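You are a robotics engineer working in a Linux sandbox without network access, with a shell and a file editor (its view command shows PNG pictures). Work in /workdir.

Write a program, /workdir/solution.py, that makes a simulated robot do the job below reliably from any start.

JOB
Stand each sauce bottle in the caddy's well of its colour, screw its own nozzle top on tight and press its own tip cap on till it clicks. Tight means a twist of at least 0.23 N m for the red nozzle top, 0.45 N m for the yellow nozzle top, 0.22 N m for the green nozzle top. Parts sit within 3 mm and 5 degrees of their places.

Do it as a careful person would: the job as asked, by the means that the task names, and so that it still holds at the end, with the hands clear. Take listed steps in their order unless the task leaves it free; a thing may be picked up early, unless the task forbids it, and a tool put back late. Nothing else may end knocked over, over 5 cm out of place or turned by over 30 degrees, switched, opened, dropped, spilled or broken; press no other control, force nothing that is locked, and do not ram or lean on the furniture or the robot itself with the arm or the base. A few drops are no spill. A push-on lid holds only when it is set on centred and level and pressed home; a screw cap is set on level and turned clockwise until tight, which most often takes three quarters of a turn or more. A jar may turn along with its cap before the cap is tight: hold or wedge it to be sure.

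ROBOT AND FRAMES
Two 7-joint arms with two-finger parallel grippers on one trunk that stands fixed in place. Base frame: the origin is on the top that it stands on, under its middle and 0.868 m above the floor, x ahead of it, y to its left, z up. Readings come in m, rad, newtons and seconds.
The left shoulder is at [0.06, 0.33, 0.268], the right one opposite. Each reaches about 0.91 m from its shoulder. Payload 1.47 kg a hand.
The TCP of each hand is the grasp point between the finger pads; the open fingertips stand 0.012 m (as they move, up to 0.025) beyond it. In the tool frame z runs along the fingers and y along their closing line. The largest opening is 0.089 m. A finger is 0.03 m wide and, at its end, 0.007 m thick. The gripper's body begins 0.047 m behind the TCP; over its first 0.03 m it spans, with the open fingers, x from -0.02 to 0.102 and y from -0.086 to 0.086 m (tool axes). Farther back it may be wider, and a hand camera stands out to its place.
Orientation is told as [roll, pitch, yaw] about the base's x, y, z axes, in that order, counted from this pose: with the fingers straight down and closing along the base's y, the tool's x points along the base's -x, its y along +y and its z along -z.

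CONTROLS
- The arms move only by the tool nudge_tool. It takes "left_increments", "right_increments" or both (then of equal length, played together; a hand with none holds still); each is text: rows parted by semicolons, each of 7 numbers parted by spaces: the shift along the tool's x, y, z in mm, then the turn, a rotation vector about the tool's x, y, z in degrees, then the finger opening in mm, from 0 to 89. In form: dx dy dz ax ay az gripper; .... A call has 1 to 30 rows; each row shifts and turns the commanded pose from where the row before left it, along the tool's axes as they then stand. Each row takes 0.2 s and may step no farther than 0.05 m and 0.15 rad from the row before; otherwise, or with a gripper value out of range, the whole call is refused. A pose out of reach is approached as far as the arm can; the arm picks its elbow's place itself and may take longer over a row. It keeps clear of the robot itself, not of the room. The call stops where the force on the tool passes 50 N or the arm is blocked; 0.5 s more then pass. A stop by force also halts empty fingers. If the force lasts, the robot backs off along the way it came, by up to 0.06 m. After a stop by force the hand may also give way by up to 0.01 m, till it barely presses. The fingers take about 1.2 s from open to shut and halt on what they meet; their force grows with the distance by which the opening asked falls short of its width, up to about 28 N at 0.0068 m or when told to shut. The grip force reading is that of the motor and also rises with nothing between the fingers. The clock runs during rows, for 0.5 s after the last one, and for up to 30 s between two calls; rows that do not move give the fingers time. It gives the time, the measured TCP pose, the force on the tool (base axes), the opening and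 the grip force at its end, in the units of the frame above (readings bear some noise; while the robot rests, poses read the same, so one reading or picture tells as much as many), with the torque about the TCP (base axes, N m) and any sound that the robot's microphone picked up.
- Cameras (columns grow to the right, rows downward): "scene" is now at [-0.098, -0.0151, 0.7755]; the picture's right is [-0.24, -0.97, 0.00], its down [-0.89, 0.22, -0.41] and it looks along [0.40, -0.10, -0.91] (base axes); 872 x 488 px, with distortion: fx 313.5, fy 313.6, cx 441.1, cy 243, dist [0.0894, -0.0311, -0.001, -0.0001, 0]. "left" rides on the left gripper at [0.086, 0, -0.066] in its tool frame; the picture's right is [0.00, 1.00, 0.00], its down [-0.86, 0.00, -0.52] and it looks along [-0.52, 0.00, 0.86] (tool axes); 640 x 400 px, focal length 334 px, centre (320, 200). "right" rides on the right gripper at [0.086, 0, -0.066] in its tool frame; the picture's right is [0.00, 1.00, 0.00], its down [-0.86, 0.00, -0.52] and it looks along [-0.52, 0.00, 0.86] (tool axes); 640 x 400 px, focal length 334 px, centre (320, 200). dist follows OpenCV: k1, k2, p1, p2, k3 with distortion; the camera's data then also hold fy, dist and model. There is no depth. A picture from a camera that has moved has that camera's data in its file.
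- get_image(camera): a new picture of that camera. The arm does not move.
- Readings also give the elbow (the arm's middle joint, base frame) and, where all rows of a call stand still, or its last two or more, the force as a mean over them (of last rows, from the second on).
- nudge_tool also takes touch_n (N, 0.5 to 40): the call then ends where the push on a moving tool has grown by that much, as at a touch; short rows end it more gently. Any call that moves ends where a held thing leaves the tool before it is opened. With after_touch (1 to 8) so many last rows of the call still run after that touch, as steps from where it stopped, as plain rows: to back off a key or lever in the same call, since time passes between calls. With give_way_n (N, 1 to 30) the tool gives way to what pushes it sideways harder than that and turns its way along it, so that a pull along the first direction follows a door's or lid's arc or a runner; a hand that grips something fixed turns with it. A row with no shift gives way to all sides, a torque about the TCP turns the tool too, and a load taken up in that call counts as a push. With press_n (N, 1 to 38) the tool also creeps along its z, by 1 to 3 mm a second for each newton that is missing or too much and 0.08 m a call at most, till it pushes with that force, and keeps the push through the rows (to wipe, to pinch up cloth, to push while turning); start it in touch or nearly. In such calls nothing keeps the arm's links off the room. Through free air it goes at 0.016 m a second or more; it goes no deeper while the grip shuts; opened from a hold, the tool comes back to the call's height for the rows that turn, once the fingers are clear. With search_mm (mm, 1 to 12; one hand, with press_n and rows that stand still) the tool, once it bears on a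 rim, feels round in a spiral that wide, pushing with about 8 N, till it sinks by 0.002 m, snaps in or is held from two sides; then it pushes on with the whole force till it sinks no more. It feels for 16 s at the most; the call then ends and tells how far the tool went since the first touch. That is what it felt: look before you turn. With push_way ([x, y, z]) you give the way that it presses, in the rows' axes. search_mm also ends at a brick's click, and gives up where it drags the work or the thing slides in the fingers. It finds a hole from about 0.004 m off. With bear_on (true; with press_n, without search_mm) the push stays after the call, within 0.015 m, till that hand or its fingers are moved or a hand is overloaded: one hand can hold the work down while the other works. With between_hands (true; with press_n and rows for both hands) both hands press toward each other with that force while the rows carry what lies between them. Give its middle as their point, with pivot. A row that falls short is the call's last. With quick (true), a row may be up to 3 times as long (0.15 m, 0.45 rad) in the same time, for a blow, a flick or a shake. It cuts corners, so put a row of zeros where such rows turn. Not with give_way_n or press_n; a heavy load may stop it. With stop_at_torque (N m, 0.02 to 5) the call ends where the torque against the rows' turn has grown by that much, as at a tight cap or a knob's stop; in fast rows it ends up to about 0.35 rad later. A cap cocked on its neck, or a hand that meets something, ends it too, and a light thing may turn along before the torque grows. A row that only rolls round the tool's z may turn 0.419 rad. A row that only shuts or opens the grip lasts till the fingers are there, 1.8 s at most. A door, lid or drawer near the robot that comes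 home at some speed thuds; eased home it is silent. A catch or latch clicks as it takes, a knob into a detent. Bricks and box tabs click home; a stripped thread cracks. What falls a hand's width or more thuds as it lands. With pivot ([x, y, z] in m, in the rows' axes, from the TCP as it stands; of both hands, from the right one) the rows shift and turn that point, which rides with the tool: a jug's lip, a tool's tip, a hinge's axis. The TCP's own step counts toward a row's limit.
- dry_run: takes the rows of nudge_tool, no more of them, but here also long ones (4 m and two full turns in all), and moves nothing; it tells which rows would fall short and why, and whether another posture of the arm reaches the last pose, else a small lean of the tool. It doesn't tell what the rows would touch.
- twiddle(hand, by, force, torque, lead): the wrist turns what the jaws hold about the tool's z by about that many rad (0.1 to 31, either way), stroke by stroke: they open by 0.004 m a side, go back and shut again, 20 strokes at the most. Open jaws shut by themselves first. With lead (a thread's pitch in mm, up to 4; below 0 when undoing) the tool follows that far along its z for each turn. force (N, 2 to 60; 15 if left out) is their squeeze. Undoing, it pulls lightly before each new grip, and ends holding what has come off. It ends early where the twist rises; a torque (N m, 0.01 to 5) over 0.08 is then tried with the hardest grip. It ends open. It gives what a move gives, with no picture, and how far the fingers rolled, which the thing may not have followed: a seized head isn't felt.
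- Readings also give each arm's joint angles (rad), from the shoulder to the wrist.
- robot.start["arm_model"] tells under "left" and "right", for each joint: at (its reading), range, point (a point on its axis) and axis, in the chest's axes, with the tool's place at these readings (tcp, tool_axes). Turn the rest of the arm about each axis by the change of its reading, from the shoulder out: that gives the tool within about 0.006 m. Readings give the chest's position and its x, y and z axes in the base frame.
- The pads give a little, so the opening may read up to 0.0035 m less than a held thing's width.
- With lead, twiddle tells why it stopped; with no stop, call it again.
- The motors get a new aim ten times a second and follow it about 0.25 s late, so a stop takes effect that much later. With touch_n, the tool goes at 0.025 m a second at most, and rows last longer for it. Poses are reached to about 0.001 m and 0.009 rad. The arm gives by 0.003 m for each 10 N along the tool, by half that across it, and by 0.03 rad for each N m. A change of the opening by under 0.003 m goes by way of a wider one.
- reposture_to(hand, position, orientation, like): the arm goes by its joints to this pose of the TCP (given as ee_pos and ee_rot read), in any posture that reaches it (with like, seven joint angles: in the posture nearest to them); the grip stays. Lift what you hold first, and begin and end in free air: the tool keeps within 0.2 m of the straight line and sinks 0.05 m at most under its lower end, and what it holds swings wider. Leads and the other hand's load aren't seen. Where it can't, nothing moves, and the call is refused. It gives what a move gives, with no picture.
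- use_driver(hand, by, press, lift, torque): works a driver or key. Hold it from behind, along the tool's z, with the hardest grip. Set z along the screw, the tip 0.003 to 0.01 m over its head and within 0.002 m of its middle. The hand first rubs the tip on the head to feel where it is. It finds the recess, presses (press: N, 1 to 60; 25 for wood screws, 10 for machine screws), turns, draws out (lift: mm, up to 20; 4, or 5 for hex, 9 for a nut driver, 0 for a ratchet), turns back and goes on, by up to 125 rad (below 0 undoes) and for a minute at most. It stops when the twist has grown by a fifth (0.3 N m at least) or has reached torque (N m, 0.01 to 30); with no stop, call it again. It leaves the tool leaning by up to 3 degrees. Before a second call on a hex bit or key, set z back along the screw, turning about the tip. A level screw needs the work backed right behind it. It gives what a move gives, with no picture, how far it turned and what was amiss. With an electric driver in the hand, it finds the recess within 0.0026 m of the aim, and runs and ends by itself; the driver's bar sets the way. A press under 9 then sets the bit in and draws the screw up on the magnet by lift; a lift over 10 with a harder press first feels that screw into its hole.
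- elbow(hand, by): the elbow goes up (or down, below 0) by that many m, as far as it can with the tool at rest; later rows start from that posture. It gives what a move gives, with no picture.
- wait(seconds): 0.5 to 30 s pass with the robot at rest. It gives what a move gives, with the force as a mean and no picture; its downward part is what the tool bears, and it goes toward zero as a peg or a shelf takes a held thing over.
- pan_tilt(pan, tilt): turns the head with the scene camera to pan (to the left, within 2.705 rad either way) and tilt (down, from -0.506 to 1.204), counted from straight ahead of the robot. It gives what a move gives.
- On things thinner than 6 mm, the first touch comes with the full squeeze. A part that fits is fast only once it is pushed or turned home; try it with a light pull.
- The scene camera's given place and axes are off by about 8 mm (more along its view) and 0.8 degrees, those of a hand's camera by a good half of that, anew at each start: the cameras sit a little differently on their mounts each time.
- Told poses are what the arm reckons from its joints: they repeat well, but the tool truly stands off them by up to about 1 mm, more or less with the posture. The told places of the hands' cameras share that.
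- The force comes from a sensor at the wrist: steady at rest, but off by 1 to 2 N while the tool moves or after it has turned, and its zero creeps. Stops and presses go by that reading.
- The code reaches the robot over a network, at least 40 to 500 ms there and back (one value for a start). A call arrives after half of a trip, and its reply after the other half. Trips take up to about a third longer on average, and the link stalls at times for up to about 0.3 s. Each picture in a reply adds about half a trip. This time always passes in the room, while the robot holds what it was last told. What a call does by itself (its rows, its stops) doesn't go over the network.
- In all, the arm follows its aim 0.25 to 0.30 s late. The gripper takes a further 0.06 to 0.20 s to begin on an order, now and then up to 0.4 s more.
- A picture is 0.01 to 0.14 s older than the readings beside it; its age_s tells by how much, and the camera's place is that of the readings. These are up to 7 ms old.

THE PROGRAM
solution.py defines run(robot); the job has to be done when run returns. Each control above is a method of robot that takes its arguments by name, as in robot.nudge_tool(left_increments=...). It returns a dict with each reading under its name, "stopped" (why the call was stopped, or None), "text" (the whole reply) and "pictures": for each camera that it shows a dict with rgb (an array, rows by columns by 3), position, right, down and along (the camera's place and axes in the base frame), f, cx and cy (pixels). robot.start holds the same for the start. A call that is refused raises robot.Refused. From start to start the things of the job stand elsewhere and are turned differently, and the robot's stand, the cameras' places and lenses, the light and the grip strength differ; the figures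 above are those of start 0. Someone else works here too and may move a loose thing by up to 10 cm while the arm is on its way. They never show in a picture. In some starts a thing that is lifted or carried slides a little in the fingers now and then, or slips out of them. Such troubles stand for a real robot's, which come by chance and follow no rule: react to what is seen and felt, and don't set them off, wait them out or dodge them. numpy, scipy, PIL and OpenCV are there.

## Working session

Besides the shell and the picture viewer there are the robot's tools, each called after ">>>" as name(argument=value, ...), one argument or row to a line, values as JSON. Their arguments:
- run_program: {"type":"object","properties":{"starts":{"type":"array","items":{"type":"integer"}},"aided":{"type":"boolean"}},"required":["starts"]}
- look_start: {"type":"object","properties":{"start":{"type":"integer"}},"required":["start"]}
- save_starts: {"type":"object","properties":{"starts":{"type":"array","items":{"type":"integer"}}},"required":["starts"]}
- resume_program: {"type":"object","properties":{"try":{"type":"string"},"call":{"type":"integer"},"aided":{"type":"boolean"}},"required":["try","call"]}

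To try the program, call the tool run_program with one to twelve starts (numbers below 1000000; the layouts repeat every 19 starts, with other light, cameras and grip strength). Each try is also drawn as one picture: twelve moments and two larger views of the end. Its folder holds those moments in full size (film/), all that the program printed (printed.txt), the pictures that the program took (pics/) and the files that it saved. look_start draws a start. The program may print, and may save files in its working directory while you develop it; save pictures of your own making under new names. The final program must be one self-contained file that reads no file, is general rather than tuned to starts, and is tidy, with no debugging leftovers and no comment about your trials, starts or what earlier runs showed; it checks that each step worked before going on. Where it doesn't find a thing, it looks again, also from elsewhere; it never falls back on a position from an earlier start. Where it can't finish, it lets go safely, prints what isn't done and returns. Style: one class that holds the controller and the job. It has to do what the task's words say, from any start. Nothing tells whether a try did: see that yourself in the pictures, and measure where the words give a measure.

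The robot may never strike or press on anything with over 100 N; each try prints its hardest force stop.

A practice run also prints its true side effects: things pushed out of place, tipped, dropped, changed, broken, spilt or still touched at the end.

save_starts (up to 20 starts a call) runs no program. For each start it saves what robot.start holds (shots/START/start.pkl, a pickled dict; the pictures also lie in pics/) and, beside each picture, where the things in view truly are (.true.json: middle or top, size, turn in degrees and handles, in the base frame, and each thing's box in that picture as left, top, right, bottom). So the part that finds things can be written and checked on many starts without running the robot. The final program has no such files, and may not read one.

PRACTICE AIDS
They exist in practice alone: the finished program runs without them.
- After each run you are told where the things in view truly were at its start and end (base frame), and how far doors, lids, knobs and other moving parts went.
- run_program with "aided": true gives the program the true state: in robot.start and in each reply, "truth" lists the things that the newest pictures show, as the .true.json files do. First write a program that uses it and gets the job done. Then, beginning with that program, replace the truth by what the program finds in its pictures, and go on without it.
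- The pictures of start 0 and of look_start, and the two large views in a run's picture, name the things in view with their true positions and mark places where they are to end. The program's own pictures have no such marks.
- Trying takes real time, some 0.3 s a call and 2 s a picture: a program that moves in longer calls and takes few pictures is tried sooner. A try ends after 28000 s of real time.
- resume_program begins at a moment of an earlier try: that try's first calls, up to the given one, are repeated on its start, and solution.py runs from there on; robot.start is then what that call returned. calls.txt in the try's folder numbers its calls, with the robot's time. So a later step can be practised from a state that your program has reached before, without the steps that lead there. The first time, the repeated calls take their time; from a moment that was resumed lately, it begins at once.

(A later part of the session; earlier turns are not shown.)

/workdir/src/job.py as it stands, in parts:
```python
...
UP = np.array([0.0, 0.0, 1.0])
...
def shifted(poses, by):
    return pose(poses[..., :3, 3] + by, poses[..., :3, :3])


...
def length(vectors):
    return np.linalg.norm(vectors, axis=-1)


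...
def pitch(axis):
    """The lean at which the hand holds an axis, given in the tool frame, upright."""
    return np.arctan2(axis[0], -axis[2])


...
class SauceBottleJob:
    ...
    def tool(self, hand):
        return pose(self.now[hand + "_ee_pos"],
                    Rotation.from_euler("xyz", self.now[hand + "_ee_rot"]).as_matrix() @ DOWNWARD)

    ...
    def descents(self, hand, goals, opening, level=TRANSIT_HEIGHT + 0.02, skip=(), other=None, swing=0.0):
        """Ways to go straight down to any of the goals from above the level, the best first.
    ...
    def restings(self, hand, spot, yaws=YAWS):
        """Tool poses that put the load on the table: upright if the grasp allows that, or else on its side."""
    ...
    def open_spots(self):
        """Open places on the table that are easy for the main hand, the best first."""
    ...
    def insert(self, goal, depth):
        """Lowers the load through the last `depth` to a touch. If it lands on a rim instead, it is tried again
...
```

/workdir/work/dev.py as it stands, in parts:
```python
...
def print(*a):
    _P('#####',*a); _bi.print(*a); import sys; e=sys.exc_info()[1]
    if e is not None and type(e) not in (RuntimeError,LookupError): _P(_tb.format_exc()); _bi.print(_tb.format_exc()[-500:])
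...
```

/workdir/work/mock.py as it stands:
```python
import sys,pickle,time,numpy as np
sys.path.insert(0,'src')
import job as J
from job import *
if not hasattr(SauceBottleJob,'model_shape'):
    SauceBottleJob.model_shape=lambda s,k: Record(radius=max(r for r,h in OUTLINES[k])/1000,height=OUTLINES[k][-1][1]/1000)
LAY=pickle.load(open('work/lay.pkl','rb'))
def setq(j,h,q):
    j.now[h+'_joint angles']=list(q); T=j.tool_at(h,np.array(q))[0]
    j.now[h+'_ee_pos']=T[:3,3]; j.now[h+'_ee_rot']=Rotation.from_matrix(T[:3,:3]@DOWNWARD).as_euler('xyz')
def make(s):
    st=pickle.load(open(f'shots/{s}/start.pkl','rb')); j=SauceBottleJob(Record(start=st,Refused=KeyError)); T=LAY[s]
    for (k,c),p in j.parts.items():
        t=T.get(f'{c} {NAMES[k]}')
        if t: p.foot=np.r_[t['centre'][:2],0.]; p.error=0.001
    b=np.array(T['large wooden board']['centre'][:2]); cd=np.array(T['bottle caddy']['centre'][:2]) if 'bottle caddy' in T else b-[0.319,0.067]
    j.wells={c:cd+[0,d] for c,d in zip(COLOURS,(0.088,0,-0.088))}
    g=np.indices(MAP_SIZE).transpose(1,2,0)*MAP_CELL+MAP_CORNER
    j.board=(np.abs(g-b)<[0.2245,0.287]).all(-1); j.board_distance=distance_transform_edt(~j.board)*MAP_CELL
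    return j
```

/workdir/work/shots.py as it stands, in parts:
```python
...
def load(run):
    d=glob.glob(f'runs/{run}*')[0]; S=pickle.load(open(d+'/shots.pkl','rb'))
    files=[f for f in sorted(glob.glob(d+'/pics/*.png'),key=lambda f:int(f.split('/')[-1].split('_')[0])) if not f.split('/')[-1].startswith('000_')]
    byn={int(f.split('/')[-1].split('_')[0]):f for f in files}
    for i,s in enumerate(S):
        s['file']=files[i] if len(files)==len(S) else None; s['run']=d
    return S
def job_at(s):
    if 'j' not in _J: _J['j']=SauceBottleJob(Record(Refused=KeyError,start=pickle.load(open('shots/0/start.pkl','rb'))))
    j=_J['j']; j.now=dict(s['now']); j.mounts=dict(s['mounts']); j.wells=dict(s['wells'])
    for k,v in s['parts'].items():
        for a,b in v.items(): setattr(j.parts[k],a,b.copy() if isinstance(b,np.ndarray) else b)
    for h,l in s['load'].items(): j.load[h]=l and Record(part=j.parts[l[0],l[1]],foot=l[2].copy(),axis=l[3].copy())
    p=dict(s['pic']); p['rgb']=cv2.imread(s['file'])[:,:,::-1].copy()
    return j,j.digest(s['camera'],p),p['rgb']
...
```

```bash
cd /workdir && awk '/== stand_bottle green/{f=1} f{print; n++} n>110{exit}' runs/027_start41/out.txt | cut -c1-235 | sed 's/ q\[[^]]*\]//'
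```

```text
== stand_bottle green sauce bottle (call 140, cpu 60)
== take green sauce bottle (call 140, cpu 60)
  141 [244.5|470] r repost dq=0.045 -> [0.4146, -0.484, 0.2177] [-0.038, 0.347, -1.251] F[0.7, 0.6, 0.6] T[-0.09, 0.09, 0.03] w0.036 
  142 [246.4|472] r repost dq=0.474 -> [0.4466, -0.1475, 0.2059] [-0.037, 0.173, -0.37] F[0.8, 0.7, 0.0] T[-0.09, 0.1, 0.01] w0.036 
  143 [248.8|474] r repost dq=0.233 -> [0.1795, 0.124, 0.2017] [-0.005, 0.002, 0.522] F[0.3, 0.3, -0.3] T[-0.05, 0.04, 0.0] w0.036 
== pick right green sauce bottle (call 144, cpu 65)
  145 [250.3|477] r 1r [0.0, 0.0, 0.0, 0.0, 0.0, 0.0] g72  -> [0.1798, 0.1237, 0.2018] [0.0, -0.003, 0.522] F[-0.1, 0.4, -0.1] T[-0.07, -0.01, -0.01] w0.072 
  146 [251.4|478] r 2r [-0.2, 0.1, 27.7, 0.0, 0.2, -0.1] g72  -> [0.18, 0.1237, 0.1744] [0.002, 0.007, 0.522] F[0.1, 0.1, -0.3] T[-0.04, 0.03, 0.01] w0.072 
  148 pic right
     seen right rt 0.98 e1.9 [0 0 0]; gb 0.71 e3.3 [1 0 0]
  149 [254.2|482] r 2r [1.4, -2.2, 0.5, 0.2, -0.4, -0.1] g72  -> [0.1802, 0.1217, 0.1735] [-0.003, 0.0, 0.531] F[-0.1, 0.2, 0.3] T[-0.04, -0.02, -0.01] w0.072 
  150 [257.6|485] r 14r [0.6, -0.2, 65.2, -0.2, 0.0, 0.4] g72 touch_n=4 -> [0.1802, 0.1214, 0.1081] [0.002, -0.003, 0.522] F[0.1, 0.0, -0.2] T[-0.01, 0.01, 0.01] w0.072 
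  151 [259.6|487] r 1r [0.0, 0.0, 0.0, 0.0, 0.0, 0.0] g0  -> [0.1802, 0.1214, 0.1081] [0.002, -0.003, 0.52] F[0.0, -0.2, 0.0] T[0.03, 0.01, 0.01] w0.0513 
  152 [261.9|491] r 8r [-0.6, 0.4, -185.0, 0.0, 0.0, 0.0] g0  -> [0.1793, 0.1222, 0.2931] [0.002, -0.003, 0.52] F[0.1, -0.2, -0.7] T[0.03, 0.02, -0.01] w0.0513  INHAND [1, 0, 35] tilt 0
== line_up green sauce bottle (call 152, cpu 65)
  153 [264.4|495] r repost dq=0.016 -> [0.3045, -0.0838, 0.3219] [-0.042, -0.065, -0.28] F[0.2, -0.1, -0.6] T[0.01, 0.04, -0.01] w0.0513  INHAND [1, 0, 36] tilt 4
  154 [265.7|498] r repost dq=0.024 -> [0.284, -0.2672, 0.3078] [0.0, -0.001, -1.051] F[0.0, 0.5, -0.1] T[-0.05, -0.01, 0.01] w0.0513  INHAND [2, 0, 36] tilt 0
  156 [267.4|501] r repost dq=0.010 -> [0.3513, -0.1785, 0.3072] [-0.007, 0.002, -0.653] F[0.3, 0.0, -0.9] T[0.0, 0.03, 0.0] w0.0513  INHAND [1, 0, 35] tilt 1
  159 pic right
  160 [270.9|507] r repost dq=0.005 -> [0.2847, -0.2668, 0.3083] [-0.001, -0.002, -1.047] F[0.3, -0.1, -0.1] T[0.01, 0.05, 0.0] w0.0513  INHAND [1, 0, 35] tilt 0
  162 pic right
     gauge [  1.41  -0.   107.93] pitch -0.2 agree 0.68 score 0.52 green sauce bottle: err [ 0.   0.2 -0.3] true [0.284, -0.266, 0.273] tilt 0
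     measure well [ 0.2845 -0.2669] [0.285, -0.18, 0.026] [] []
== insert  (call 162, cpu 68)
  163 [275.2|516] r 6r [-0.8, -0.0, 136.2, -0.1, -0.1, 0.0] g0  -> [0.2845, -0.2676, 0.1715] [-0.001, -0.002, -1.047] F[-0.1, -0.3, -0.9] T[0.04, -0.01, 0.01] w0.0513  INHAND [1, 0, 35] tilt
  164 [278.4|521] r 30r [0.1, 0.1, 58.6, 0.0, 0.0, 0.0] g0 touch_n=3 -> [0.2857, -0.267, 0.1519] [0.0, -0.002, -1.047] F[-1.3, -0.7, 3.9] T[0.02, -0.06, 0.01] w0.0408 STOP stopped in row 13
  165 [279.5|524] r wait -> [0.2854, -0.2673, 0.1531] [0.004, -0.003, -1.047] F[-0.9, -0.2, 5.8] T[0.01, 0.01, 0.0] w0.0393  INHAND [1, 0, 73] tilt 0
  166 [280.6|526] r 2r [0.0, -0.0, 3.0, 0.0, 0.0, 0.0] g0  -> [0.2868, -0.2669, 0.1532] [0.0, -0.001, -1.047] F[-2.6, -0.6, 11.4] T[-0.06, 0.19, 0.01] w0.0393  INHAND [1, 0, 73] tilt 1
  167 [281.8|528] r wait -> [0.2869, -0.2669, 0.1532] [0.001, -0.003, -1.047] F[-2.1, -0.7, 11.1] T[-0.02, 0.15, 0.01] w0.0393  INHAND [1, 0, 73] tilt 1
  168 [282.8|530] r 2r [-0.0, 0.0, -4.0, 0.0, 0.0, 0.0] g0  -> [0.2856, -0.267, 0.1533] [0.003, -0.004, -1.047] F[-0.4, -0.4, 4.8] T[0.01, -0.02, 0.01] w0.0387  INHAND [1, 0, 74] tilt 0
     contact side [-0.3971  0.9178  0.    ] true [0.285, -0.266, 0.079] []
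  169 [284.4|533] r 2r [-2.1, -0.1, -3.6, 0.2, 0.1, 0.0] g0  -> [0.2867, -0.2689, 0.1575] [0.004, -0.002, -1.054] F[-1.0, 0.5, 5.1] T[-0.05, -0.01, -0.01] w0.0345  INHAND [1, 0, 77] tilt 0
  170 [285.6|535] r 24r [0.1, -0.2, 46.6, 0.0, 0.0, 0.0] g0 touch_n=3 -> [0.2864, -0.269, 0.1576] [0.0, -0.002, -1.054] F[-0.3, -0.3, 1.4] T[0.03, 0.07, 0.0] w0.0345 STOP stopped in row 3 (r
  171 [286.7|537] r wait -> [0.2865, -0.269, 0.1576] [0.0, -0.002, -1.054] F[-0.1, -0.3, 0.8] T[0.02, 0.09, 0.0] w0.0345  INHAND [1, 0, 78] tilt 0
  172 [287.7|540] r 2r [0.0, 0.0, 3.0, 0.0, 0.0, 0.0] g0  -> [0.2865, -0.269, 0.1576] [0.002, -0.004, -1.056] F[-0.6, -0.2, 6.5] T[-0.03, 0.11, 0.0] w0.0345  INHAND [1, 0, 78] tilt 0
  173 [288.8|542] r wait -> [0.2865, -0.269, 0.1576] [0.003, -0.003, -1.054] F[-0.6, 0.0, 6.4] T[-0.04, 0.08, 0.0] w0.0345  INHAND [1, 0, 78] tilt 0
  174 [289.9|544] r 2r [-0.0, 0.0, -4.0, 0.0, 0.0, 0.0] g0  -> [0.2862, -0.2699, 0.1585] [0.001, -0.002, -1.054] F[0.4, 0.0, -0.3] T[-0.01, 0.06, 0.01] w0.0339  INHAND [1, 0, 78] tilt 0
     contact side [ 0.5529 -0.8333  0.    ] true [0.286, -0.269, 0.08] []
  175 [290.9|546] r 2r [2.7, 0.5, -4.1, 0.1, -0.1, -0.4] g0  -> [0.2851, -0.2667, 0.162] [0.002, -0.002, -1.045] F[0.3, 0.0, -0.2] T[0.0, 0.04, 0.01] w0.0339  INHAND [1, 0, 78] tilt 0
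  176 [292.0|549] r 2r [-0.5, -0.3, -0.4, 0.0, 0.0, 0.0] g0  -> [0.2847, -0.2679, 0.1632] [0.002, -0.002, -1.045] F[0.2, -0.5, 0.0] T[0.07, 0.02, 0.01] w0.0339  INHAND [1, 0, 78] tilt 0
  177 [293.5|552] r 27r [0.1, -0.1, 52.3, 0.0, 0.0, 0.0] g0 touch_n=3 -> [0.285, -0.2677, 0.1579] [0.002, -0.002, -1.045] F[-0.2, 0.5, 0.4] T[-0.09, 0.01, 0.0] w0.0339 STOP stopped in row 5
  178 [294.6|555] r wait -> [0.2851, -0.2677, 0.1579] [0.0, -0.002, -1.045] F[-0.3, 0.5, 0.2] T[-0.09, 0.0, 0.0] w0.0339  INHAND [1, 0, 78] tilt 0
  179 [295.7|558] r 2r [0.0, 0.0, 3.0, 0.0, 0.0, 0.0] g0  -> [0.2857, -0.2672, 0.1577] [0.0, -0.002, -1.045] F[-1.5, -0.1, 6.2] T[-0.09, 0.15, -0.01] w0.0339  INHAND [1, -1, 78] tilt 0
  180 [296.8|560] r wait -> [0.2858, -0.2672, 0.1577] [0.0, -0.002, -1.045] F[-1.3, 0.1, 5.9] T[-0.09, 0.11, 0.0] w0.0339  INHAND [1, -1, 79] tilt 0
  181 [297.8|562] r 2r [-0.0, 0.0, -4.0, 0.0, 0.0, 0.0] g0  -> [0.2847, -0.2671, 0.1585] [0.002, -0.002, -1.045] F[0.1, 0.2, -0.5] T[-0.02, 0.01, 0.01] w0.0339  INHAND [1, 0, 78] tilt 0
     contact side [ 0.0361  0.9993 -0.    ] true [0.284, -0.266, 0.08] []
  182 [298.9|564] r 2r [-2.4, -1.1, -4.4, 0.1, -0.1, 0.1] g0  -> [0.2854, -0.2698, 0.1632] [0.002, -0.002, -1.047] F[0.2, 0.0, -0.6] T[0.01, 0.03, 0.0] w0.0339  INHAND [1, 0, 78] tilt 0
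  183 [300.5|567] r 27r [0.1, -0.1, 52.3, 0.0, 0.0, 0.0] g0 touch_n=3 -> [0.2855, -0.2697, 0.1578] [0.0, -0.002, -1.045] F[0.3, -0.2, 0.8] T[0.01, 0.09, -0.01] w0.0339 STOP stopped in row 5
  184 [301.6|569] r wait -> [0.2855, -0.2697, 0.1579] [0.002, -0.002, -1.045] F[0.2, -0.1, 0.5] T[0.02, 0.05, 0.0] w0.0339  INHAND [1, 0, 78] tilt 0
  185 [302.8|572] r 2r [0.0, -0.0, 3.0, 0.0, 0.0, 0.0] g0  -> [0.2858, -0.2698, 0.1578] [0.002, -0.002, -1.045] F[-0.4, 0.3, 5.6] T[0.02, 0.09, 0.01] w0.0339  INHAND [1, 0, 79] tilt 0
  186 [303.9|574] r wait -> [0.2858, -0.2698, 0.1578] [0.002, -0.002, -1.045] F[-0.3, 0.3, 5.7] T[-0.02, 0.07, 0.0] w0.0339  INHAND [1, 0, 79] tilt 0
  187 [304.9|576] r 2r [-0.0, 0.0, -4.0, 0.0, 0.0, 0.0] g0  -> [0.2855, -0.27, 0.1587] [-0.001, -0.002, -1.045] F[0.0, -0.2, -0.5] T[0.03, -0.01, 0.0] w0.0339  INHAND [1, 0, 79] tilt 0
     contact side [ 0.3756 -0.9268  0.    ] true [0.285, -0.269, 0.08] []
  188 [306.0|579] r 2r [2.2, 0.4, -4.1, -0.1, -0.1, 0.1] g0  -> [0.2848, -0.2676, 0.1628] [0.0, -0.002, -1.045] F[0.1, -0.2, -0.4] T[0.01, 0.0, 0.0] w0.0339  INHAND [1, 0, 78] tilt 0
  189 [307.4|582] r 26r [0.1, 0.0, 51.9, 0.0, 0.0, 0.0] g0 touch_n=3 -> [0.2845, -0.2679, 0.1577] [0.0, -0.002, -1.045] F[-0.1, 0.1, 0.5] T[0.02, -0.08, 0.0] w0.0339 STOP stopped in row 4 (
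  190 [308.6|584] r wait -> [0.2846, -0.2679, 0.1577] [0.0, -0.002, -1.045] F[-0.2, 0.1, 0.4] T[0.0, -0.08, 0.0] w0.0339  INHAND [1, 0, 78] tilt 0
  191 [309.6|586] r 2r [0.0, 0.0, 3.0, 0.0, 0.0, 0.0] g0  -> [0.285, -0.2676, 0.1578] [-0.003, -0.001, -1.047] F[-2.1, -0.6, 6.7] T[-0.03, 0.09, -0.02] w0.0339  INHAND [1, 0, 78] tilt 0
  192 [310.7|589] r wait -> [0.2851, -0.2675, 0.1578] [-0.002, -0.001, -1.047] F[-1.9, -0.4, 6.7] T[-0.05, 0.06, -0.01] w0.0339  INHAND [1, 0, 78] tilt 0
  193 [311.8|591] r 2r [-0.0, -0.0, -4.0, 0.0, 0.0, 0.0] g0  -> [0.2849, -0.2677, 0.1589] [-0.001, -0.002, -1.046] F[-0.2, -0.2, 0.1] T[0.03, -0.03, 0.0] w0.0339  INHAND [1, 0, 78] tilt 0
     contact side [ 0.9987 -0.0501  0.    ] true [0.284, -0.267, 0.081] []
  194 [313.7|595] r 2r [1.1, -2.1, -3.8, -0.1, -0.1, 0.1] g0  -> [0.2817, -0.2685, 0.1627] [0.007, -0.004, -1.047] F[1.9, 0.6, 0.1] T[0.1, -0.28, -0.02] w0.0339  INHAND [1, 0, 78] tilt 1
  195 [315.2|599] r 26r [0.2, -0.4, 51.8, 0.0, 0.0, 0.0] g0 touch_n=3 -> [0.2819, -0.2682, 0.158] [0.005, -0.005, -1.045] F[0.2, -0.3, 0.5] T[0.03, -0.04, 0.01] w0.0339 STOP stopped in row 
  196 [316.3|601] r wait -> [0.2823, -0.2678, 0.1581] [-0.002, -0.007, -1.047] F[1.6, 0.3, -0.2] T[0.06, -0.2, 0.0] w0.0339  INHAND [1, 0, 78] tilt 0
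  197 [317.3|604] r 2r [0.0, 0.0, 3.0, 0.0, 0.0, 0.0] g0  -> [0.2825, -0.2677, 0.158] [-0.002, -0.005, -1.047] F[0.2, -1.1, 6.1] T[0.06, -0.06, 0.0] w0.0339  INHAND [0, 0, 78] tilt 0
  198 [318.4|605] r wait -> [0.2825, -0.2677, 0.158] [-0.002, -0.005, -1.047] F[0.2, -0.9, 6.1] T[0.05, -0.09, 0.0] w0.0339  INHAND [0, 0, 78] tilt 0
  199 [319.5|607] r 2r [-0.0, -0.0, -4.0, 0.0, 0.0, 0.0] g0  -> [0.2818, -0.2685, 0.1587] [0.002, -0.007, -1.047] F[2.2, 0.6, -0.9] T[0.06, -0.36, -0.01] w0.0339  INHAND [1, 0, 79] tilt 1
     contact side [ 0.3633  0.9317 -0.    ] true [0.282, -0.268, 0.08] []
  200 [321.3|611] r 2r [-1.1, -1.3, -4.3, 0.1, 0.2, 0.0] g0  -> [0.2809, -0.2698, 0.163] [0.002, -0.002, -1.047] F[2.5, -0.4, 0.1] T[-0.03, -0.27, 0.02] w0.0339  INHAND [-1, 1, 78] tilt 1
##### Trouble: the green sauce bottle did not go into its well.
== stand_bottle green sauce bottle (call 200, cpu 68)
== line_up green sauce bottle (call 200, cpu 68)
  201 [323.1|615] r 6r [-0.3, 0.3, -129.9, 0.0, 0.0, 0.0] g0  -> [0.2817, -0.27, 0.2932] [-0.005, 0.003, -1.047] F[0.0, 0.3, -0.4] T[-0.05, -0.01, 0.0] w0.0339  INHAND [2, 0, 78] tilt 2
  202 [324.6|618] r repost dq=0.010 -> [0.2848, -0.2675, 0.3076] [0.002, -0.004, -1.309] F[0.1, 0.0, -0.1] T[-0.01, 0.01, 0.01] w0.0339  INHAND [3, 1, 79] tilt 2
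  204 [326.2|622] r repost dq=0.011 -> [0.3908, -0.2383, 0.3079] [0.0, -0.002, -1.309] F[-0.1, 0.1, -0.1] T[-0.03, -0.01, 0.01] w0.0339  INHAND [3, 0, 79] tilt 2
  207 pic right
  208 [329.1|629] r repost dq=0.003 -> [0.284, -0.2677, 0.3076] [-0.002, -0.002, -1.309] F[-0.4, -0.2, -0.7] T[0.02, -0.05, 0.02] w0.0339  INHAND [3, 1, 79] tilt 2
  210 pic right
     gauge [  4.55   0.   128.92] pitch -0.2 agree 0.23 score 0.41 green sauce bottle: err [-0.8  1.6 22.2] true [0.284, -0.265, 0.229] tilt 2
     measure well [ 0.2839 -0.2669] [0.281, -0.182, 0.026] [] []
== insert  (call 210, cpu 70)
  211 [333.2|639] r 5r [-3.2, -0.3, 114.7, 0.0, -0.1, 0.0] g0  -> [0.2849, -0.2707, 0.1999] [-0.011, 0.0, -1.309] F[-6.1, -0.7, 15.4] T[-0.06, 0.53, 0.0] w0.0339  INHAND [3, -1, 79] tilt 2
  212 [334.3|641] r 2r [-0.5, 1.0, 4.9, 0.0, 0.0, 0.0] g0  -> [0.2869, -0.2703, 0.1997] [-0.017, 0.0, -1.31] F[-10.5, -1.2, 27.3] T[-0.21, 0.95, -0.02] w0.0339  INHAND [4, -2, 79] tilt 2
  213 [335.4|643] r 2r [-0.4, 0.2, 4.8, 0.0, 0.0, 0.0] g0  -> [0.2882, -0.2702, 0.1998] [-0.019, 0.002, -1.309] F[-12.8, -1.6, 37.0] T[-0.26, 1.22, 0.01] w0.0345  INHAND [4, -2, 78] tilt 3
  214 [336.4|645] r 2r [-0.4, -0.5, 4.8, 0.0, 0.0, 0.0] g0  -> [0.2886, -0.2707, 0.1998] [-0.017, 0.005, -1.309] F[-14.7, -1.8, 46.4] T[-0.15, 1.38, 0.02] w0.0345  INHAND [3, -1, 78] tilt 3
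##### Trouble: the arm fell short of its aim.
== clear_hands  (call 214, cpu 70)
== set_down right (call 214, cpu 70)
  215 [338.1|649] r 5r [0.6, -1.9, -114.1, 0.0, 0.0, 0.0] g0  -> [0.2836, -0.2711, 0.2915] [0.0, -0.002, -1.309] F[-0.4, 0.1, -0.2] T[-0.02, -0.04, 0.0] w0.0336  INHAND [4, -1, 78] tilt 1
  216 [339.1|651] r 2r [-0.0, 0.0, -22.4, 0.0, 0.0, 0.0] g0  -> [0.2841, -0.2717, 0.3145] [0.0, -0.002, -1.309] F[-0.1, 0.0, -0.2] T[0.0, -0.02, 0.01] w0.0336  INHAND [4, -1, 78] tilt 1
  217 [342.5|658] r repost dq=0.036 -> [0.2823, -0.6713, 0.3138] [0.0, -0.002, -2.615] F[0.2, 0.1, -0.3] T[-0.02, 0.03, 0.01] w0.0336  INHAND [4, -1, 79] tilt 1
  220 pic right
     gauge [ -0.71  -0.   129.01] pitch 2.4 agree 0.23 score 0.36 green sauce bottle: err [-0.9 -1.3 22.3] true [0.285, -0.669, 0.235] tilt 1
     seen right rc 1.00 e2.8 [ 0  1 -1]; yt 1.00 e2.0 [1 2 0]; yc 0.94 e2.4 [-1  2 -1]; gc 1.00 e2.3 [ 0  0 -1]
  221 [346.5|668] r 7r [-4.2, 0.3, 164.9, 0.0, 2.5, 0.0] g0  -> [0.2812, -0.6713, 0.1517] [-0.011, 0.033, -2.615] F[-0.3, -0.3, 1.5] T[0.02, -0.01, 0.01] w0.0339 STOP stopped in row 7 (rig
##### Trouble: stopped in row 7 (right hand): the force on the tool passed its limit at 50 N (the readings are from after the stop); the commanded pose is now the measured one.
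== stand_bottle green sauce bottle (call 221, cpu 71)
== line_up green sauce bottle (call 221, cpu 71)
  222 [349.4|673] r 7r [5.4, -1.8, -162.2, 0.0, 0.0, 0.0] g0  -> [0.2798, -0.6727, 0.3135] [-0.011, 0.035, -2.615] F[-0.2, 0.1, -0.3] T[-0.02, -0.02, 0.01] w0.0339  stops so far: 1, the h
  223 [351.8|679] r repost dq=0.030 -> [0.2878, -0.269, 0.3281] [-0.003, 0.042, -0.524] F[0.2, 0.0, -0.6] T[-0.01, 0.03, 0.01] w0.0336  stops so far: 1, the hardest at 50 N INHAND [4, -1, 78
  225 [353.1|682] r repost dq=0.021 -> [0.2969, -0.157, 0.3285] [-0.004, 0.002, -0.124] F[0.0, -0.5, -0.3] T[0.05, 0.0, 0.01] w0.0336  stops so far: 1, the hardest at 50 N INHAND [4, 0, 80] ti
  228 pic right
  229 [355.9|688] r repost dq=0.007 -> [0.2874, -0.2696, 0.3279] [0.0, 0.042, -0.523] F[-0.4, 0.6, -0.1] T[-0.1, -0.05, 0.01] w0.0336  stops so far: 1, the hardest at 50 N INHAND [-3, 0, 85
  231 pic right
     gauge [ -3.35  -0.   142.71] pitch 3.9 agree 0.22 score 0.35 green sauce bottle: err [-2.9  1.7 14.4] true [0.287, -0.269, 0.243] tilt 2
     measure well [ 0.278  -0.2691] [0.281, -0.182, 0.026] [] []
== insert  (call 231, cpu 72)
  232 [360.3|697] r 6r [-3.9, -4.5, 121.0, -0.1, 1.5, -0.1] g0  -> [0.2828, -0.2726, 0.2062] [-0.003, 0.068, -0.524] F[-0.2, -0.2, -0.4] T[0.02, -0.03, 0.01] w0.0336  stops so far: 1, the h
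  233 [361.4|698] r 2r [-0.3, 0.8, -0.3, 0.0, 0.0, 0.0] g0  -> [0.284, -0.2719, 0.2073] [-0.003, 0.068, -0.524] F[-0.5, -0.4, -0.4] T[0.04, -0.06, 0.01] w0.0336  stops so far: 1, the hardes
  234 [362.6|700] r 30r [-4.0, 0.2, 59.6, 0.0, 0.0, 0.0] g0 touch_n=3 -> [0.2835, -0.272, 0.2054] [-0.005, 0.072, -0.525] F[-0.7, 0.2, 0.5] T[-0.07, 0.14, 0.0] w0.0336 STOP stopped in row 3
  235 [363.6|702] r wait -> [0.2837, -0.272, 0.2056] [-0.005, 0.072, -0.525] F[-0.7, 0.3, 0.4] T[-0.08, 0.16, 0.0] w0.0336  stops so far: 1, the hardest at 50 N INHAND [-2, -1, 85] tilt 1
  236 [364.7|704] r 2r [-0.2, 0.0, 3.0, 0.0, 0.0, 0.0] g0  -> [0.2835, -0.2719, 0.2052] [-0.007, 0.071, -0.525] F[-2.1, 0.3, 4.4] T[-0.12, 0.26, -0.01] w0.0336  stops so far: 1, the hardest
```

```bash
cd /workdir && for f in runs/027_start41 runs/027_start46; do echo "=== $f"; grep -B9 -A3 "yellow sauce bottle slipped\|green tip cap slipped" $f/out.txt | cut -c1-200 | sed 's/ q\[[^]]*\]//' | head -16; done; echo; grep -n "DROP\|slipped" runs/027_start38/out.txt; grep -B3 -A6 -m1 "slipped" runs/027_start38/out.txt | cut -c1-200; echo; grep -A75 "DROP yellow tip cap" runs/027_start56/out.txt | cut -c1-190 | sed 's/ q\[[^]]*\]//;s/ F\[.*T\[[^]]*\]//'
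```

```text
=== runs/027_start41
== pick right yellow sauce bottle (call 356, cpu 91)
  357 [587.9|1076] r 1r [0.0, 0.0, 0.0, 0.0, 0.0, 0.0] g72  -> [0.1865, -0.094, 0.2035] [0.004, -0.199, -2.356] F[0.3, 0.0, 0.1] T[0.01, 0.05, -0.02] w0.0723 q[0.98, -0.52, 0.05, 2.57, 0.07, 1.29, 0.2
  358 [589.0|1077] r 2r [5.9, -0.0, 27.0, 0.2, -0.1, 0.0] g72  -> [0.1864, -0.0938, 0.1762] [-0.005, -0.204, -2.354] F[0.6, -0.1, 0.1] T[0.02, 0.09, -0.03] w0.0723 q[0.98, -0.48, 0.05, 2.62, 0.08, 1.2
  360 pic right
     seen right rb 0.87 e2.7 [0 1 0]; rc 1.00 e3.8 [-1  1 -1]; yb 0.70 e3.3 [ 0  0 -1]; yt 0.98 e2.5 [-1  1  0]
  361 [594.4|1084] r 14r [12.5, -0.7, 67.1, -0.3, 0.1, 0.1] g72 touch_n=4 -> [0.1861, -0.0935, 0.1076] [0.004, -0.201, -2.356] F[-0.2, 0.0, 0.0] T[0.0, -0.02, 0.01] w0.0723 q[0.97, -0.34, 0.08, 2.73, 
  362 [595.5|1085] r 2r [-0.8, -0.3, -0.2, 0.0, 0.0, 0.0] g72  -> [0.1849, -0.0939, 0.1077] [0.004, -0.199, -2.356] F[-0.3, 0.2, 0.0] T[-0.02, -0.05, 0.02] w0.0723 q[0.98, -0.35, 0.08, 2.74, 0.09, 0.9
  363 [597.5|1087] r 1r [0.0, 0.0, 0.0, 0.0, 0.0, 0.0] g0  -> [0.1849, -0.0939, 0.1078] [0.004, -0.201, -2.356] F[-0.3, 0.1, 0.3] T[0.0, -0.04, 0.01] w0.0516 q[0.98, -0.35, 0.08, 2.74, 0.09, 0.95, 0.2
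  364 [599.4|1090] r 8r [-36.9, 0.7, -181.3, 0.0, 0.0, 0.0] g0  -> [0.1861, -0.0927, 0.2478] [0.002, -0.185, -2.356] F[0.4, 1.1, 2.9] T[-0.07, -0.01, 0.0] w0.0 q[0.97, -0.56, 0.06, 2.47, 0.07, 1.42, 0
##### Trouble: the yellow sauce bottle slipped out.
== stand_bottle yellow sauce bottle (call 364, cpu 92)
== take yellow sauce bottle (call 364, cpu 92)
== look_at  (call 364, cpu 92)
=== runs/027_start46
     seen right rb 0.84 e3.1 [ 1  1 -1]; gc 1.00 e1.9 [ 0  1 -1]
  57 [97.1|194] r 7r [-91.3, 0.8, 122.3, -0.1, 0.1, 0.1] g36  -> [0.1908, -0.4452, 0.0584] [-0.003, 0.656, -1.576] F[0.1, -0.1, -0.2] T[0.03, 0.01, 0.01] w0.036 q[0.25, -1.17, -1.57, 2.76, -0.75, 1.37
  59 pic right
     seen right gc 1.00 e1.0 [ 0  1 -1]
  60 [101.0|201] r 6r [-16.8, -0.2, 20.7, 0.1, -0.3, -0.2] g36 touch_n=4 -> [0.1914, -0.4459, 0.032] [0.005, 0.651, -1.572] F[-0.1, -0.1, 0.1] T[0.01, -0.01, -0.01] w0.036 q[0.29, -1.16, -1.68, 2.76, 
  61 [102.5|202] r 1r [0.0, 0.0, 0.0, 0.0, 0.0, 0.0] g0  -> [0.1914, -0.4459, 0.032] [0.005, 0.649, -1.564] F[-0.1, 0.0, 0.1] T[-0.01, 0.0, -0.01] w0.0167 q[0.3, -1.16, -1.68, 2.76, -0.84, 1.31, -1.93
  62 [104.9|206] r 8r [111.8, 0.7, -147.4, 0.0, 0.0, 0.0] g0  -> [0.1917, -0.4458, 0.2174] [0.0, 0.648, -1.567] F[0.0, -0.3, -0.3] T[0.06, 0.01, 0.0] w0.0167 q[0.19, -1.24, -1.04, 2.59, -0.32, 1.72, -
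== set_down right (call 62, cpu 24)
  63 [106.8|210] r repost dq=0.010 -> [0.0563, -0.6012, 0.2173] [0.0, 0.651, -2.094] F[0.0, -0.1, 0.3] T[-0.01, 0.01, 0.0] w0.0  heard: thud INHAND [55
##### Trouble: the green tip cap slipped out.
== relay green tip cap (call 63, cpu 25)
== take green tip cap (call 63, cpu 25)
== look_at  (call 63, cpu 25)

99:!!!!! DROP yellow tip cap [0.2157 0.2775 0.2169] [ 0. -0.  0.]
101:##### Trouble: the yellow tip cap slipped out.
  91 [173.0|306] r 8r [-104.3, 0.0, -152.8, 0.0, 0.0, 0.0] g0  -> [0.2157, 0.2775, 0.2169] [0.002, -0.599, 3.14] F[0.1, -0.2, 0.2] T[0.04, -0.01, -0.02] w0.0167 q[0.98, 0.84, 0.27, 0.94, 0.35, 1.62, 1
!!!!! DROP yellow tip cap [0.2157 0.2775 0.2169] [ 0. -0.  0.]
  92 [175.6|308] r 6r [0.0, 0.0, 0.0, 0.0, 0.0, 0.0] g0  -> [0.2155, 0.2771, 0.2171] [0.0, -0.599, 3.14] F[0.1, 0.0, 0.0] T[0.01, 0.01, -0.01] w0.0 q[0.98, 0.83, 0.27, 0.95, 0.35, 1.62, 1.16]  heard: 
##### Trouble: the yellow tip cap slipped out.
== relay yellow tip cap (call 92, cpu 37)
== take yellow tip cap (call 92, cpu 37)
== look_at  (call 92, cpu 37)
  93 [178.3|313] r repost dq=0.003 -> [0.4706, 0.0351, 0.2723] [-0.101, -0.421, 2.981] F[0.0, 0.1, 0.0] T[-0.02, 0.0, 0.01] w0.0 q[0.38, 0.47, 0.27, 1.32, 0.25, 1.6, 0.79] 
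  94 [180.2|316] r repost dq=0.060 -> [0.509, -0.2792, 0.2997] [-0.075, -0.279, 2.764] F[0.0, -0.2, 0.1] T[0.02, 0.0, 0.0] w0.0 q[-0.18, 0.1, 0.2, 1.7, 0.16, 1.57, 0.4] 
  95 [183.0|318] r repost dq=0.035 -> [0.2421, -0.6865, 0.3484] [0.003, -0.003, 2.04] F[0.3, -0.2, 0.2] T[0.04, 0.06, 0.01] w0.0 q[-1.06, -0.26, -0.03, 1.97, -0.01, 1.44, 0.01] 

!!!!! DROP yellow tip cap [0.3342 0.0201 0.2134] [-0.0017 -0.0119  0.    ]
  316 [549.9|937] r 6r [5.7, 47.7, -0.0, 0.0, 0.0, 0.0] g0  -> [0.3274, -0.0268, 0.2123] [-0.002, -0.007, 2.88] w0.0 q[0.76, -0.2, 0.08, 2.3, 0.03, 1.04
##### Trouble: the yellow tip cap slipped out.
== press_cap yellow tip cap (call 316, cpu 67)
== take yellow tip cap (call 316, cpu 67)
== look_at  (call 316, cpu 67)
  317 [552.3|939] r repost dq=0.042 -> [0.3183, -0.0861, 0.2505] [0.0, -0.003, 1.414] w0.0 
  320 pic right
     seen right rt 1.00 e2.4 [-1 -1  0]; yc 1.00 e1.9 tilt90/88 az-97 [0 0 0]
== look_at  (call 320, cpu 68)
  321 [557.2|945] r repost dq=0.004 -> [0.3824, -0.1479, 0.2501] [-0.002, -0.004, 3.128] w0.0 
  324 pic right
     seen right rt 1.00 e2.4 [-1 -1  0]; yc 0.97 e2.4 tilt90/88 az-98 [-1 -1  0]
== relay yellow tip cap (call 324, cpu 69)
== take yellow tip cap (call 324, cpu 69)
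  325 [562.4|952] r repost dq=0.024 -> [0.3198, -0.1623, 0.2109] [0.0, -0.299, 1.426] w0.0 
== pick right yellow tip cap (call 326, cpu 70)
  327 [564.0|955] r 1r [0.0, 0.0, 0.0, 0.0, 0.0, 0.0] g36  -> [0.3198, -0.1623, 0.2109] [0.0, -0.299, 1.428] w0.0361 q[0.19, -0.7, 0.2, 2.73, 0.47, 1
  329 pic right
     seen right rt 1.00 e2.4 [-1 -1  0]; yc 1.00 e1.8 tilt90/88 az-98 [0 1 0]
  330 [567.6|959] r 7r [45.7, -0.1, 150.5, -0.0, -0.1, -0.0] g36  -> [0.3199, -0.162, 0.053] [0.002, -0.299, 1.428] w0.0361 q[0.36, -0.22, 0.21, 2.9
  332 pic right
     seen right 
== look_at  (call 332, cpu 70)
  333 [571.2|964] r 7r [-46.4, 0.0, -150.4, 0.0, 0.0, 0.0] g36  -> [0.3195, -0.1627, 0.2114] [0.0, -0.299, 1.428] w0.0361 q[0.2, -0.71, 0.19, 2.73, 
  334 [573.9|966] r repost dq=0.004 -> [0.3795, -0.1265, 0.2502] [0.004, 0.0, -2.803] w0.0361 
  337 pic right
     seen right rt 1.00 e2.4 [-1 -1  0]; yc 0.92 e2.8 tilt90/88 az-95 [-1 -1  0]
== look_at  (call 337, cpu 71)
  338 [578.1|971] r repost dq=0.010 -> [0.3534, -0.1985, 0.2497] [0.0, -0.002, 2.147] w0.0361 
  341 pic right
     seen right yc 1.00 e2.3 tilt90/88 az-98 [-1  0  0]
  342 [582.3|977] r repost dq=0.015 -> [0.32, -0.1622, 0.211] [0.0, -0.302, 1.436] w0.0361 
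== pick right yellow tip cap (call 343, cpu 72)
  345 pic right
     seen right rt 1.00 e2.4 [-1 -1  0]; yc 0.99 e1.8 tilt90/88 az-98 [0 0 0]
  346 [586.1|982] r 7r [46.3, -0.5, 150.0, 0.0, 0.0, 0.1] g36  -> [0.3194, -0.1624, 0.054] [-0.002, -0.297, 1.435] w0.0361 q[-0.13, -0.27, 0.72, 2.8
  348 pic right
     seen right 
== look_at  (call 348, cpu 72)
  349 [589.7|986] r 7r [-45.8, -0.4, -149.6, 0.0, 0.0, 0.0] g36  -> [0.3201, -0.1623, 0.21] [-0.003, -0.297, 1.433] w0.0361 q[-0.17, -0.79, 0.51, 2.
  350 [592.5|989] r repost dq=0.010 -> [0.3715, -0.1118, 0.2501] [0.0, -0.004, -2.517] w0.0361 
  353 pic right
     seen right rt 1.00 e2.9 [-2 -1  0]; rc 0.95 e1.0 [-1  0 -1]; yc 0.92 e2.7 tilt90/88 az-95 [-1 -1  0]
== look_at  (call 353, cpu 73)
  354 [596.7|995] r repost dq=0.004 -> [0.362, -0.1915, 0.2502] [-0.004, 0.0, 2.334] w0.0361 
  357 pic right
     seen right yc 1.00 e2.3 tilt90/88 az-98 [-1  0  0]
  358 [601.0|1001] r repost dq=0.003 -> [0.3194, -0.1614, 0.2105] [0.002, -0.3, 1.426] w0.0361 
== pick right yellow tip cap (call 359, cpu 75)
  361 pic right
     seen right rt 1.00 e2.9 [-2 -1  0]; yc 0.98 e1.8 tilt90/88 az-98 [0 0 0]
  362 [604.8|1006] r 7r [46.9, -0.6, 150.0, 0.1, 0.0, 0.0] g36  -> [0.32, -0.1625, 0.0537] [0.002, -0.3, 1.429] w0.0361 q[0.08, -0.24, 0.5, 2.89, 0.9
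  364 pic right
     seen right 
== look_at  (call 364, cpu 75)
  365 [608.5|1010] r 7r [-46.3, 0.3, -149.8, 0.0, 0.0, 0.0] g36  -> [0.3188, -0.1629, 0.2102] [0.0, -0.3, 1.429] w0.0361 q[-0.02, -0.75, 0.38, 2.72, 
  366 [611.2|1012] r repost dq=0.025 -> [0.3753, -0.1193, 0.2501] [0.002, 0.002, -2.662] w0.0361 
  369 pic right
     seen right rt 0.99 e3.2 [-2 -1  0]; yc 0.93 e2.7 tilt90/88 az-95 [-1 -1  0]
== look_at  (call 369, cpu 76)
  370 [615.2|1017] r repost dq=0.008 -> [0.3064, -0.09, 0.2505] [0.002, -0.002, -1.327] w0.0361 
  373 pic right
     seen right yc 1.00 e2.3 tilt90/88 az-97 [ 0 -1  0]
  374 [620.7|1025] r repost dq=0.004 -> [0.3087, -0.1252, 0.2311] [-0.161, -0.017, -3.068] w0.0361 
  375 [623.1|1027] r repost dq=0.007 -> [0.3204, -0.1625, 0.2112] [0.004, -0.302, 1.445] w0.0361 
== pick right yellow tip cap (call 376, cpu 78)
  378 pic right
     seen right rt 0.99 e3.2 [-2 -1  0]; yc 0.97 e1.9 tilt90/88 az-98 [0 0 0]
  379 [626.9|1032] r 7r [46.1, -0.5, 150.7, 0.3, 0.1, 0.2] g36  -> [0.3212, -0.1632, 0.0532] [0.0, -0.297, 1.442] w0.0361 q[0.14, -0.22, 0.43, 2.89, 
  381 pic right
     seen right 
== look_at  (call 381, cpu 78)
  382 [630.6|1037] r 7r [-46.0, -0.3, -150.4, 0.0, 0.0, 0.0] g36  -> [0.3208, -0.163, 0.2107] [-0.002, -0.297, 1.44] w0.0361 q[0.03, -0.73, 0.34, 2.72
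  383 [633.1|1039] r repost dq=0.015 -> [0.3813, -0.133, 0.2497] [-0.003, -0.002, -2.909] w0.0361 
  386 pic right
```

```bash
cd /workdir && python3 work/shots.py 027_start56 1 2 329 332 && grep "^  364 " runs/027_start41/out.txt | cut -c200-500
```

```text
0.22] STOP stopped in row 7 (right hand): the held thing left the tool; the commanded pose is now the measured one stops so far: 1, the hardest at 50 N INHAND [29, 0, 172] tilt 0
```

View /workdir/work/m.png

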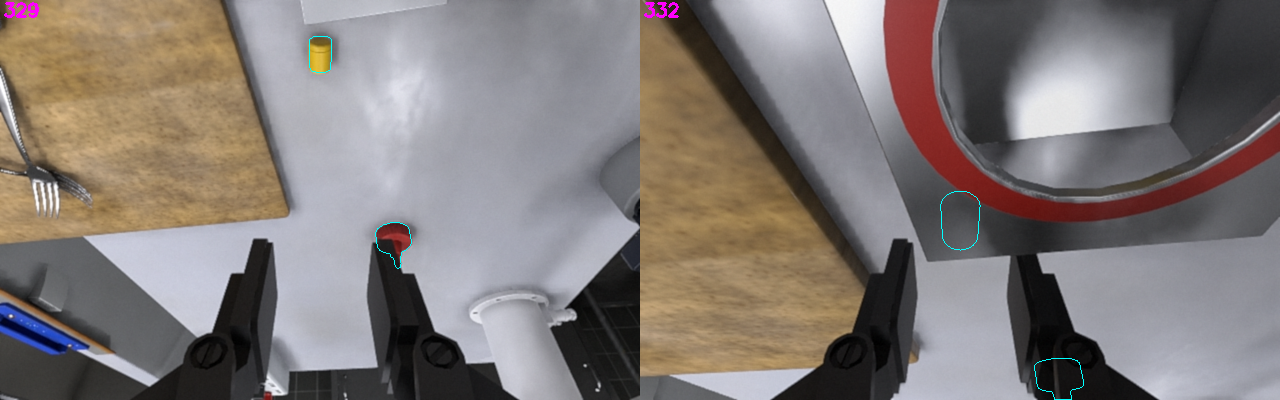

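```bash
cd /workdir && cat > work/t24.py <<'E'
import sys; sys.path.insert(0,'work')
from shots import *
S=load('027_start38'); s=S[-1]; j,v,im=job_at(s); m=make(0); j.board_distance=m.board_distance
p=j.parts['cap','yellow']; print(p.foot,p.axis)
setq(j,'left',[-1.27,0.02,-0.05,2.71,0.04,1.02,0.04]); T=j.tool('left')
foot,axis=np.array([p.foot-T[:3,3],p.axis])@T[:3,:3]*(1,0,1); j.load['left']=Record(part=p,foot=foot,axis=axis/length(axis)); p.foot=None; j.now['left_width']=0.0163
setq(j,'left',[-1.3,-0.42,-0.03,2.48,0.03,1.68,0.07]); print(foot,axis,pitch(axis))
for spot in j.open_spots():
    g=j.restings('left',spot); print(spot,g[0,2,3],np.arccos(-g[0,2,2]),len(j.descents('left',g,0.036)),len(j.descents('left',shifted(g,0.005*UP),0.036)),len(j.descents('left',shifted(g,0.03*UP),0.036)))
E
python3 work/t24.py; grep -h -A14 "== pick" runs/027_*/out.txt | grep "1r .* g0 " | sed 's/.* w\(0\.[0-9]*\) .*/\1/' | sort -n | awk '{printf "%.3f\n",$1}' | uniq -c | tr '\n' ' '
```

```text
[0.12 0.5  0.01] [0.17 0.99 0.  ]
[0.   0.   0.03] [ 0.82 -0.   -0.57] 0.9621637211052675
[ 0.24 -0.69  0.  ] 0.02556748258445264 0.9621637211052674 0 0 0
[ 0.18 -0.7   0.  ] 0.02556748258445264 0.9621637211052674 0 0 0
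[ 0.19 -0.64  0.  ] 0.02556748258445264 0.9621637211052674 0 0 0
[ 0.12 -0.69  0.  ] 0.02556748258445264 0.9621637211052674 0 0 0
[ 0.07 -0.73  0.  ] 0.02556748258445264 0.9621637211052674 0 0 0
[ 0.16 -0.58  0.  ] 0.02556748258445264 0.9621637211052674 0 0 0
[ 0.06 -0.67  0.  ] 0.02556748258445264 0.9621637211052674 0 0 0
[ 0.12 -0.63  0.  ] 0.02556748258445264 0.9621637211052674 0 0 0
      9 0.016      48 0.017      10 0.042      43 0.043       7 0.050      17 0.051      11 0.052 
```

```bash
cd /workdir && grep -H "touch_n=4" runs/02[467]_*/out.txt | wc -l; grep -H "touch_n=4" runs/02[467]_*/out.txt | grep STOP | cut -c1-330 | sed 's/ q\[[^]]*\]//' | head; grep -n "touch=4" src/job.py; grep -h "touch_n=4" runs/027_*/out.txt | sed 's/.*F\[\([^]]*\)\].*/\1/' | tr -d , | awk '{m=sqrt($1^2+$2^2+$3^2); if(m>2) n++; if(m>x)x=m} END{print NR,n,x}'
```

```text
702
1150:        blocked = self.glide(hand, goal, step=0.005, touch=4) and self.tool(hand)[2, 3] > goal[2, 3] + 0.004
1426:        self.glide(helper, hold.goal, step=0.004, touch=4)
1451:        self.glide(hand, start, step=0.005, touch=4)
207  1.0247
```

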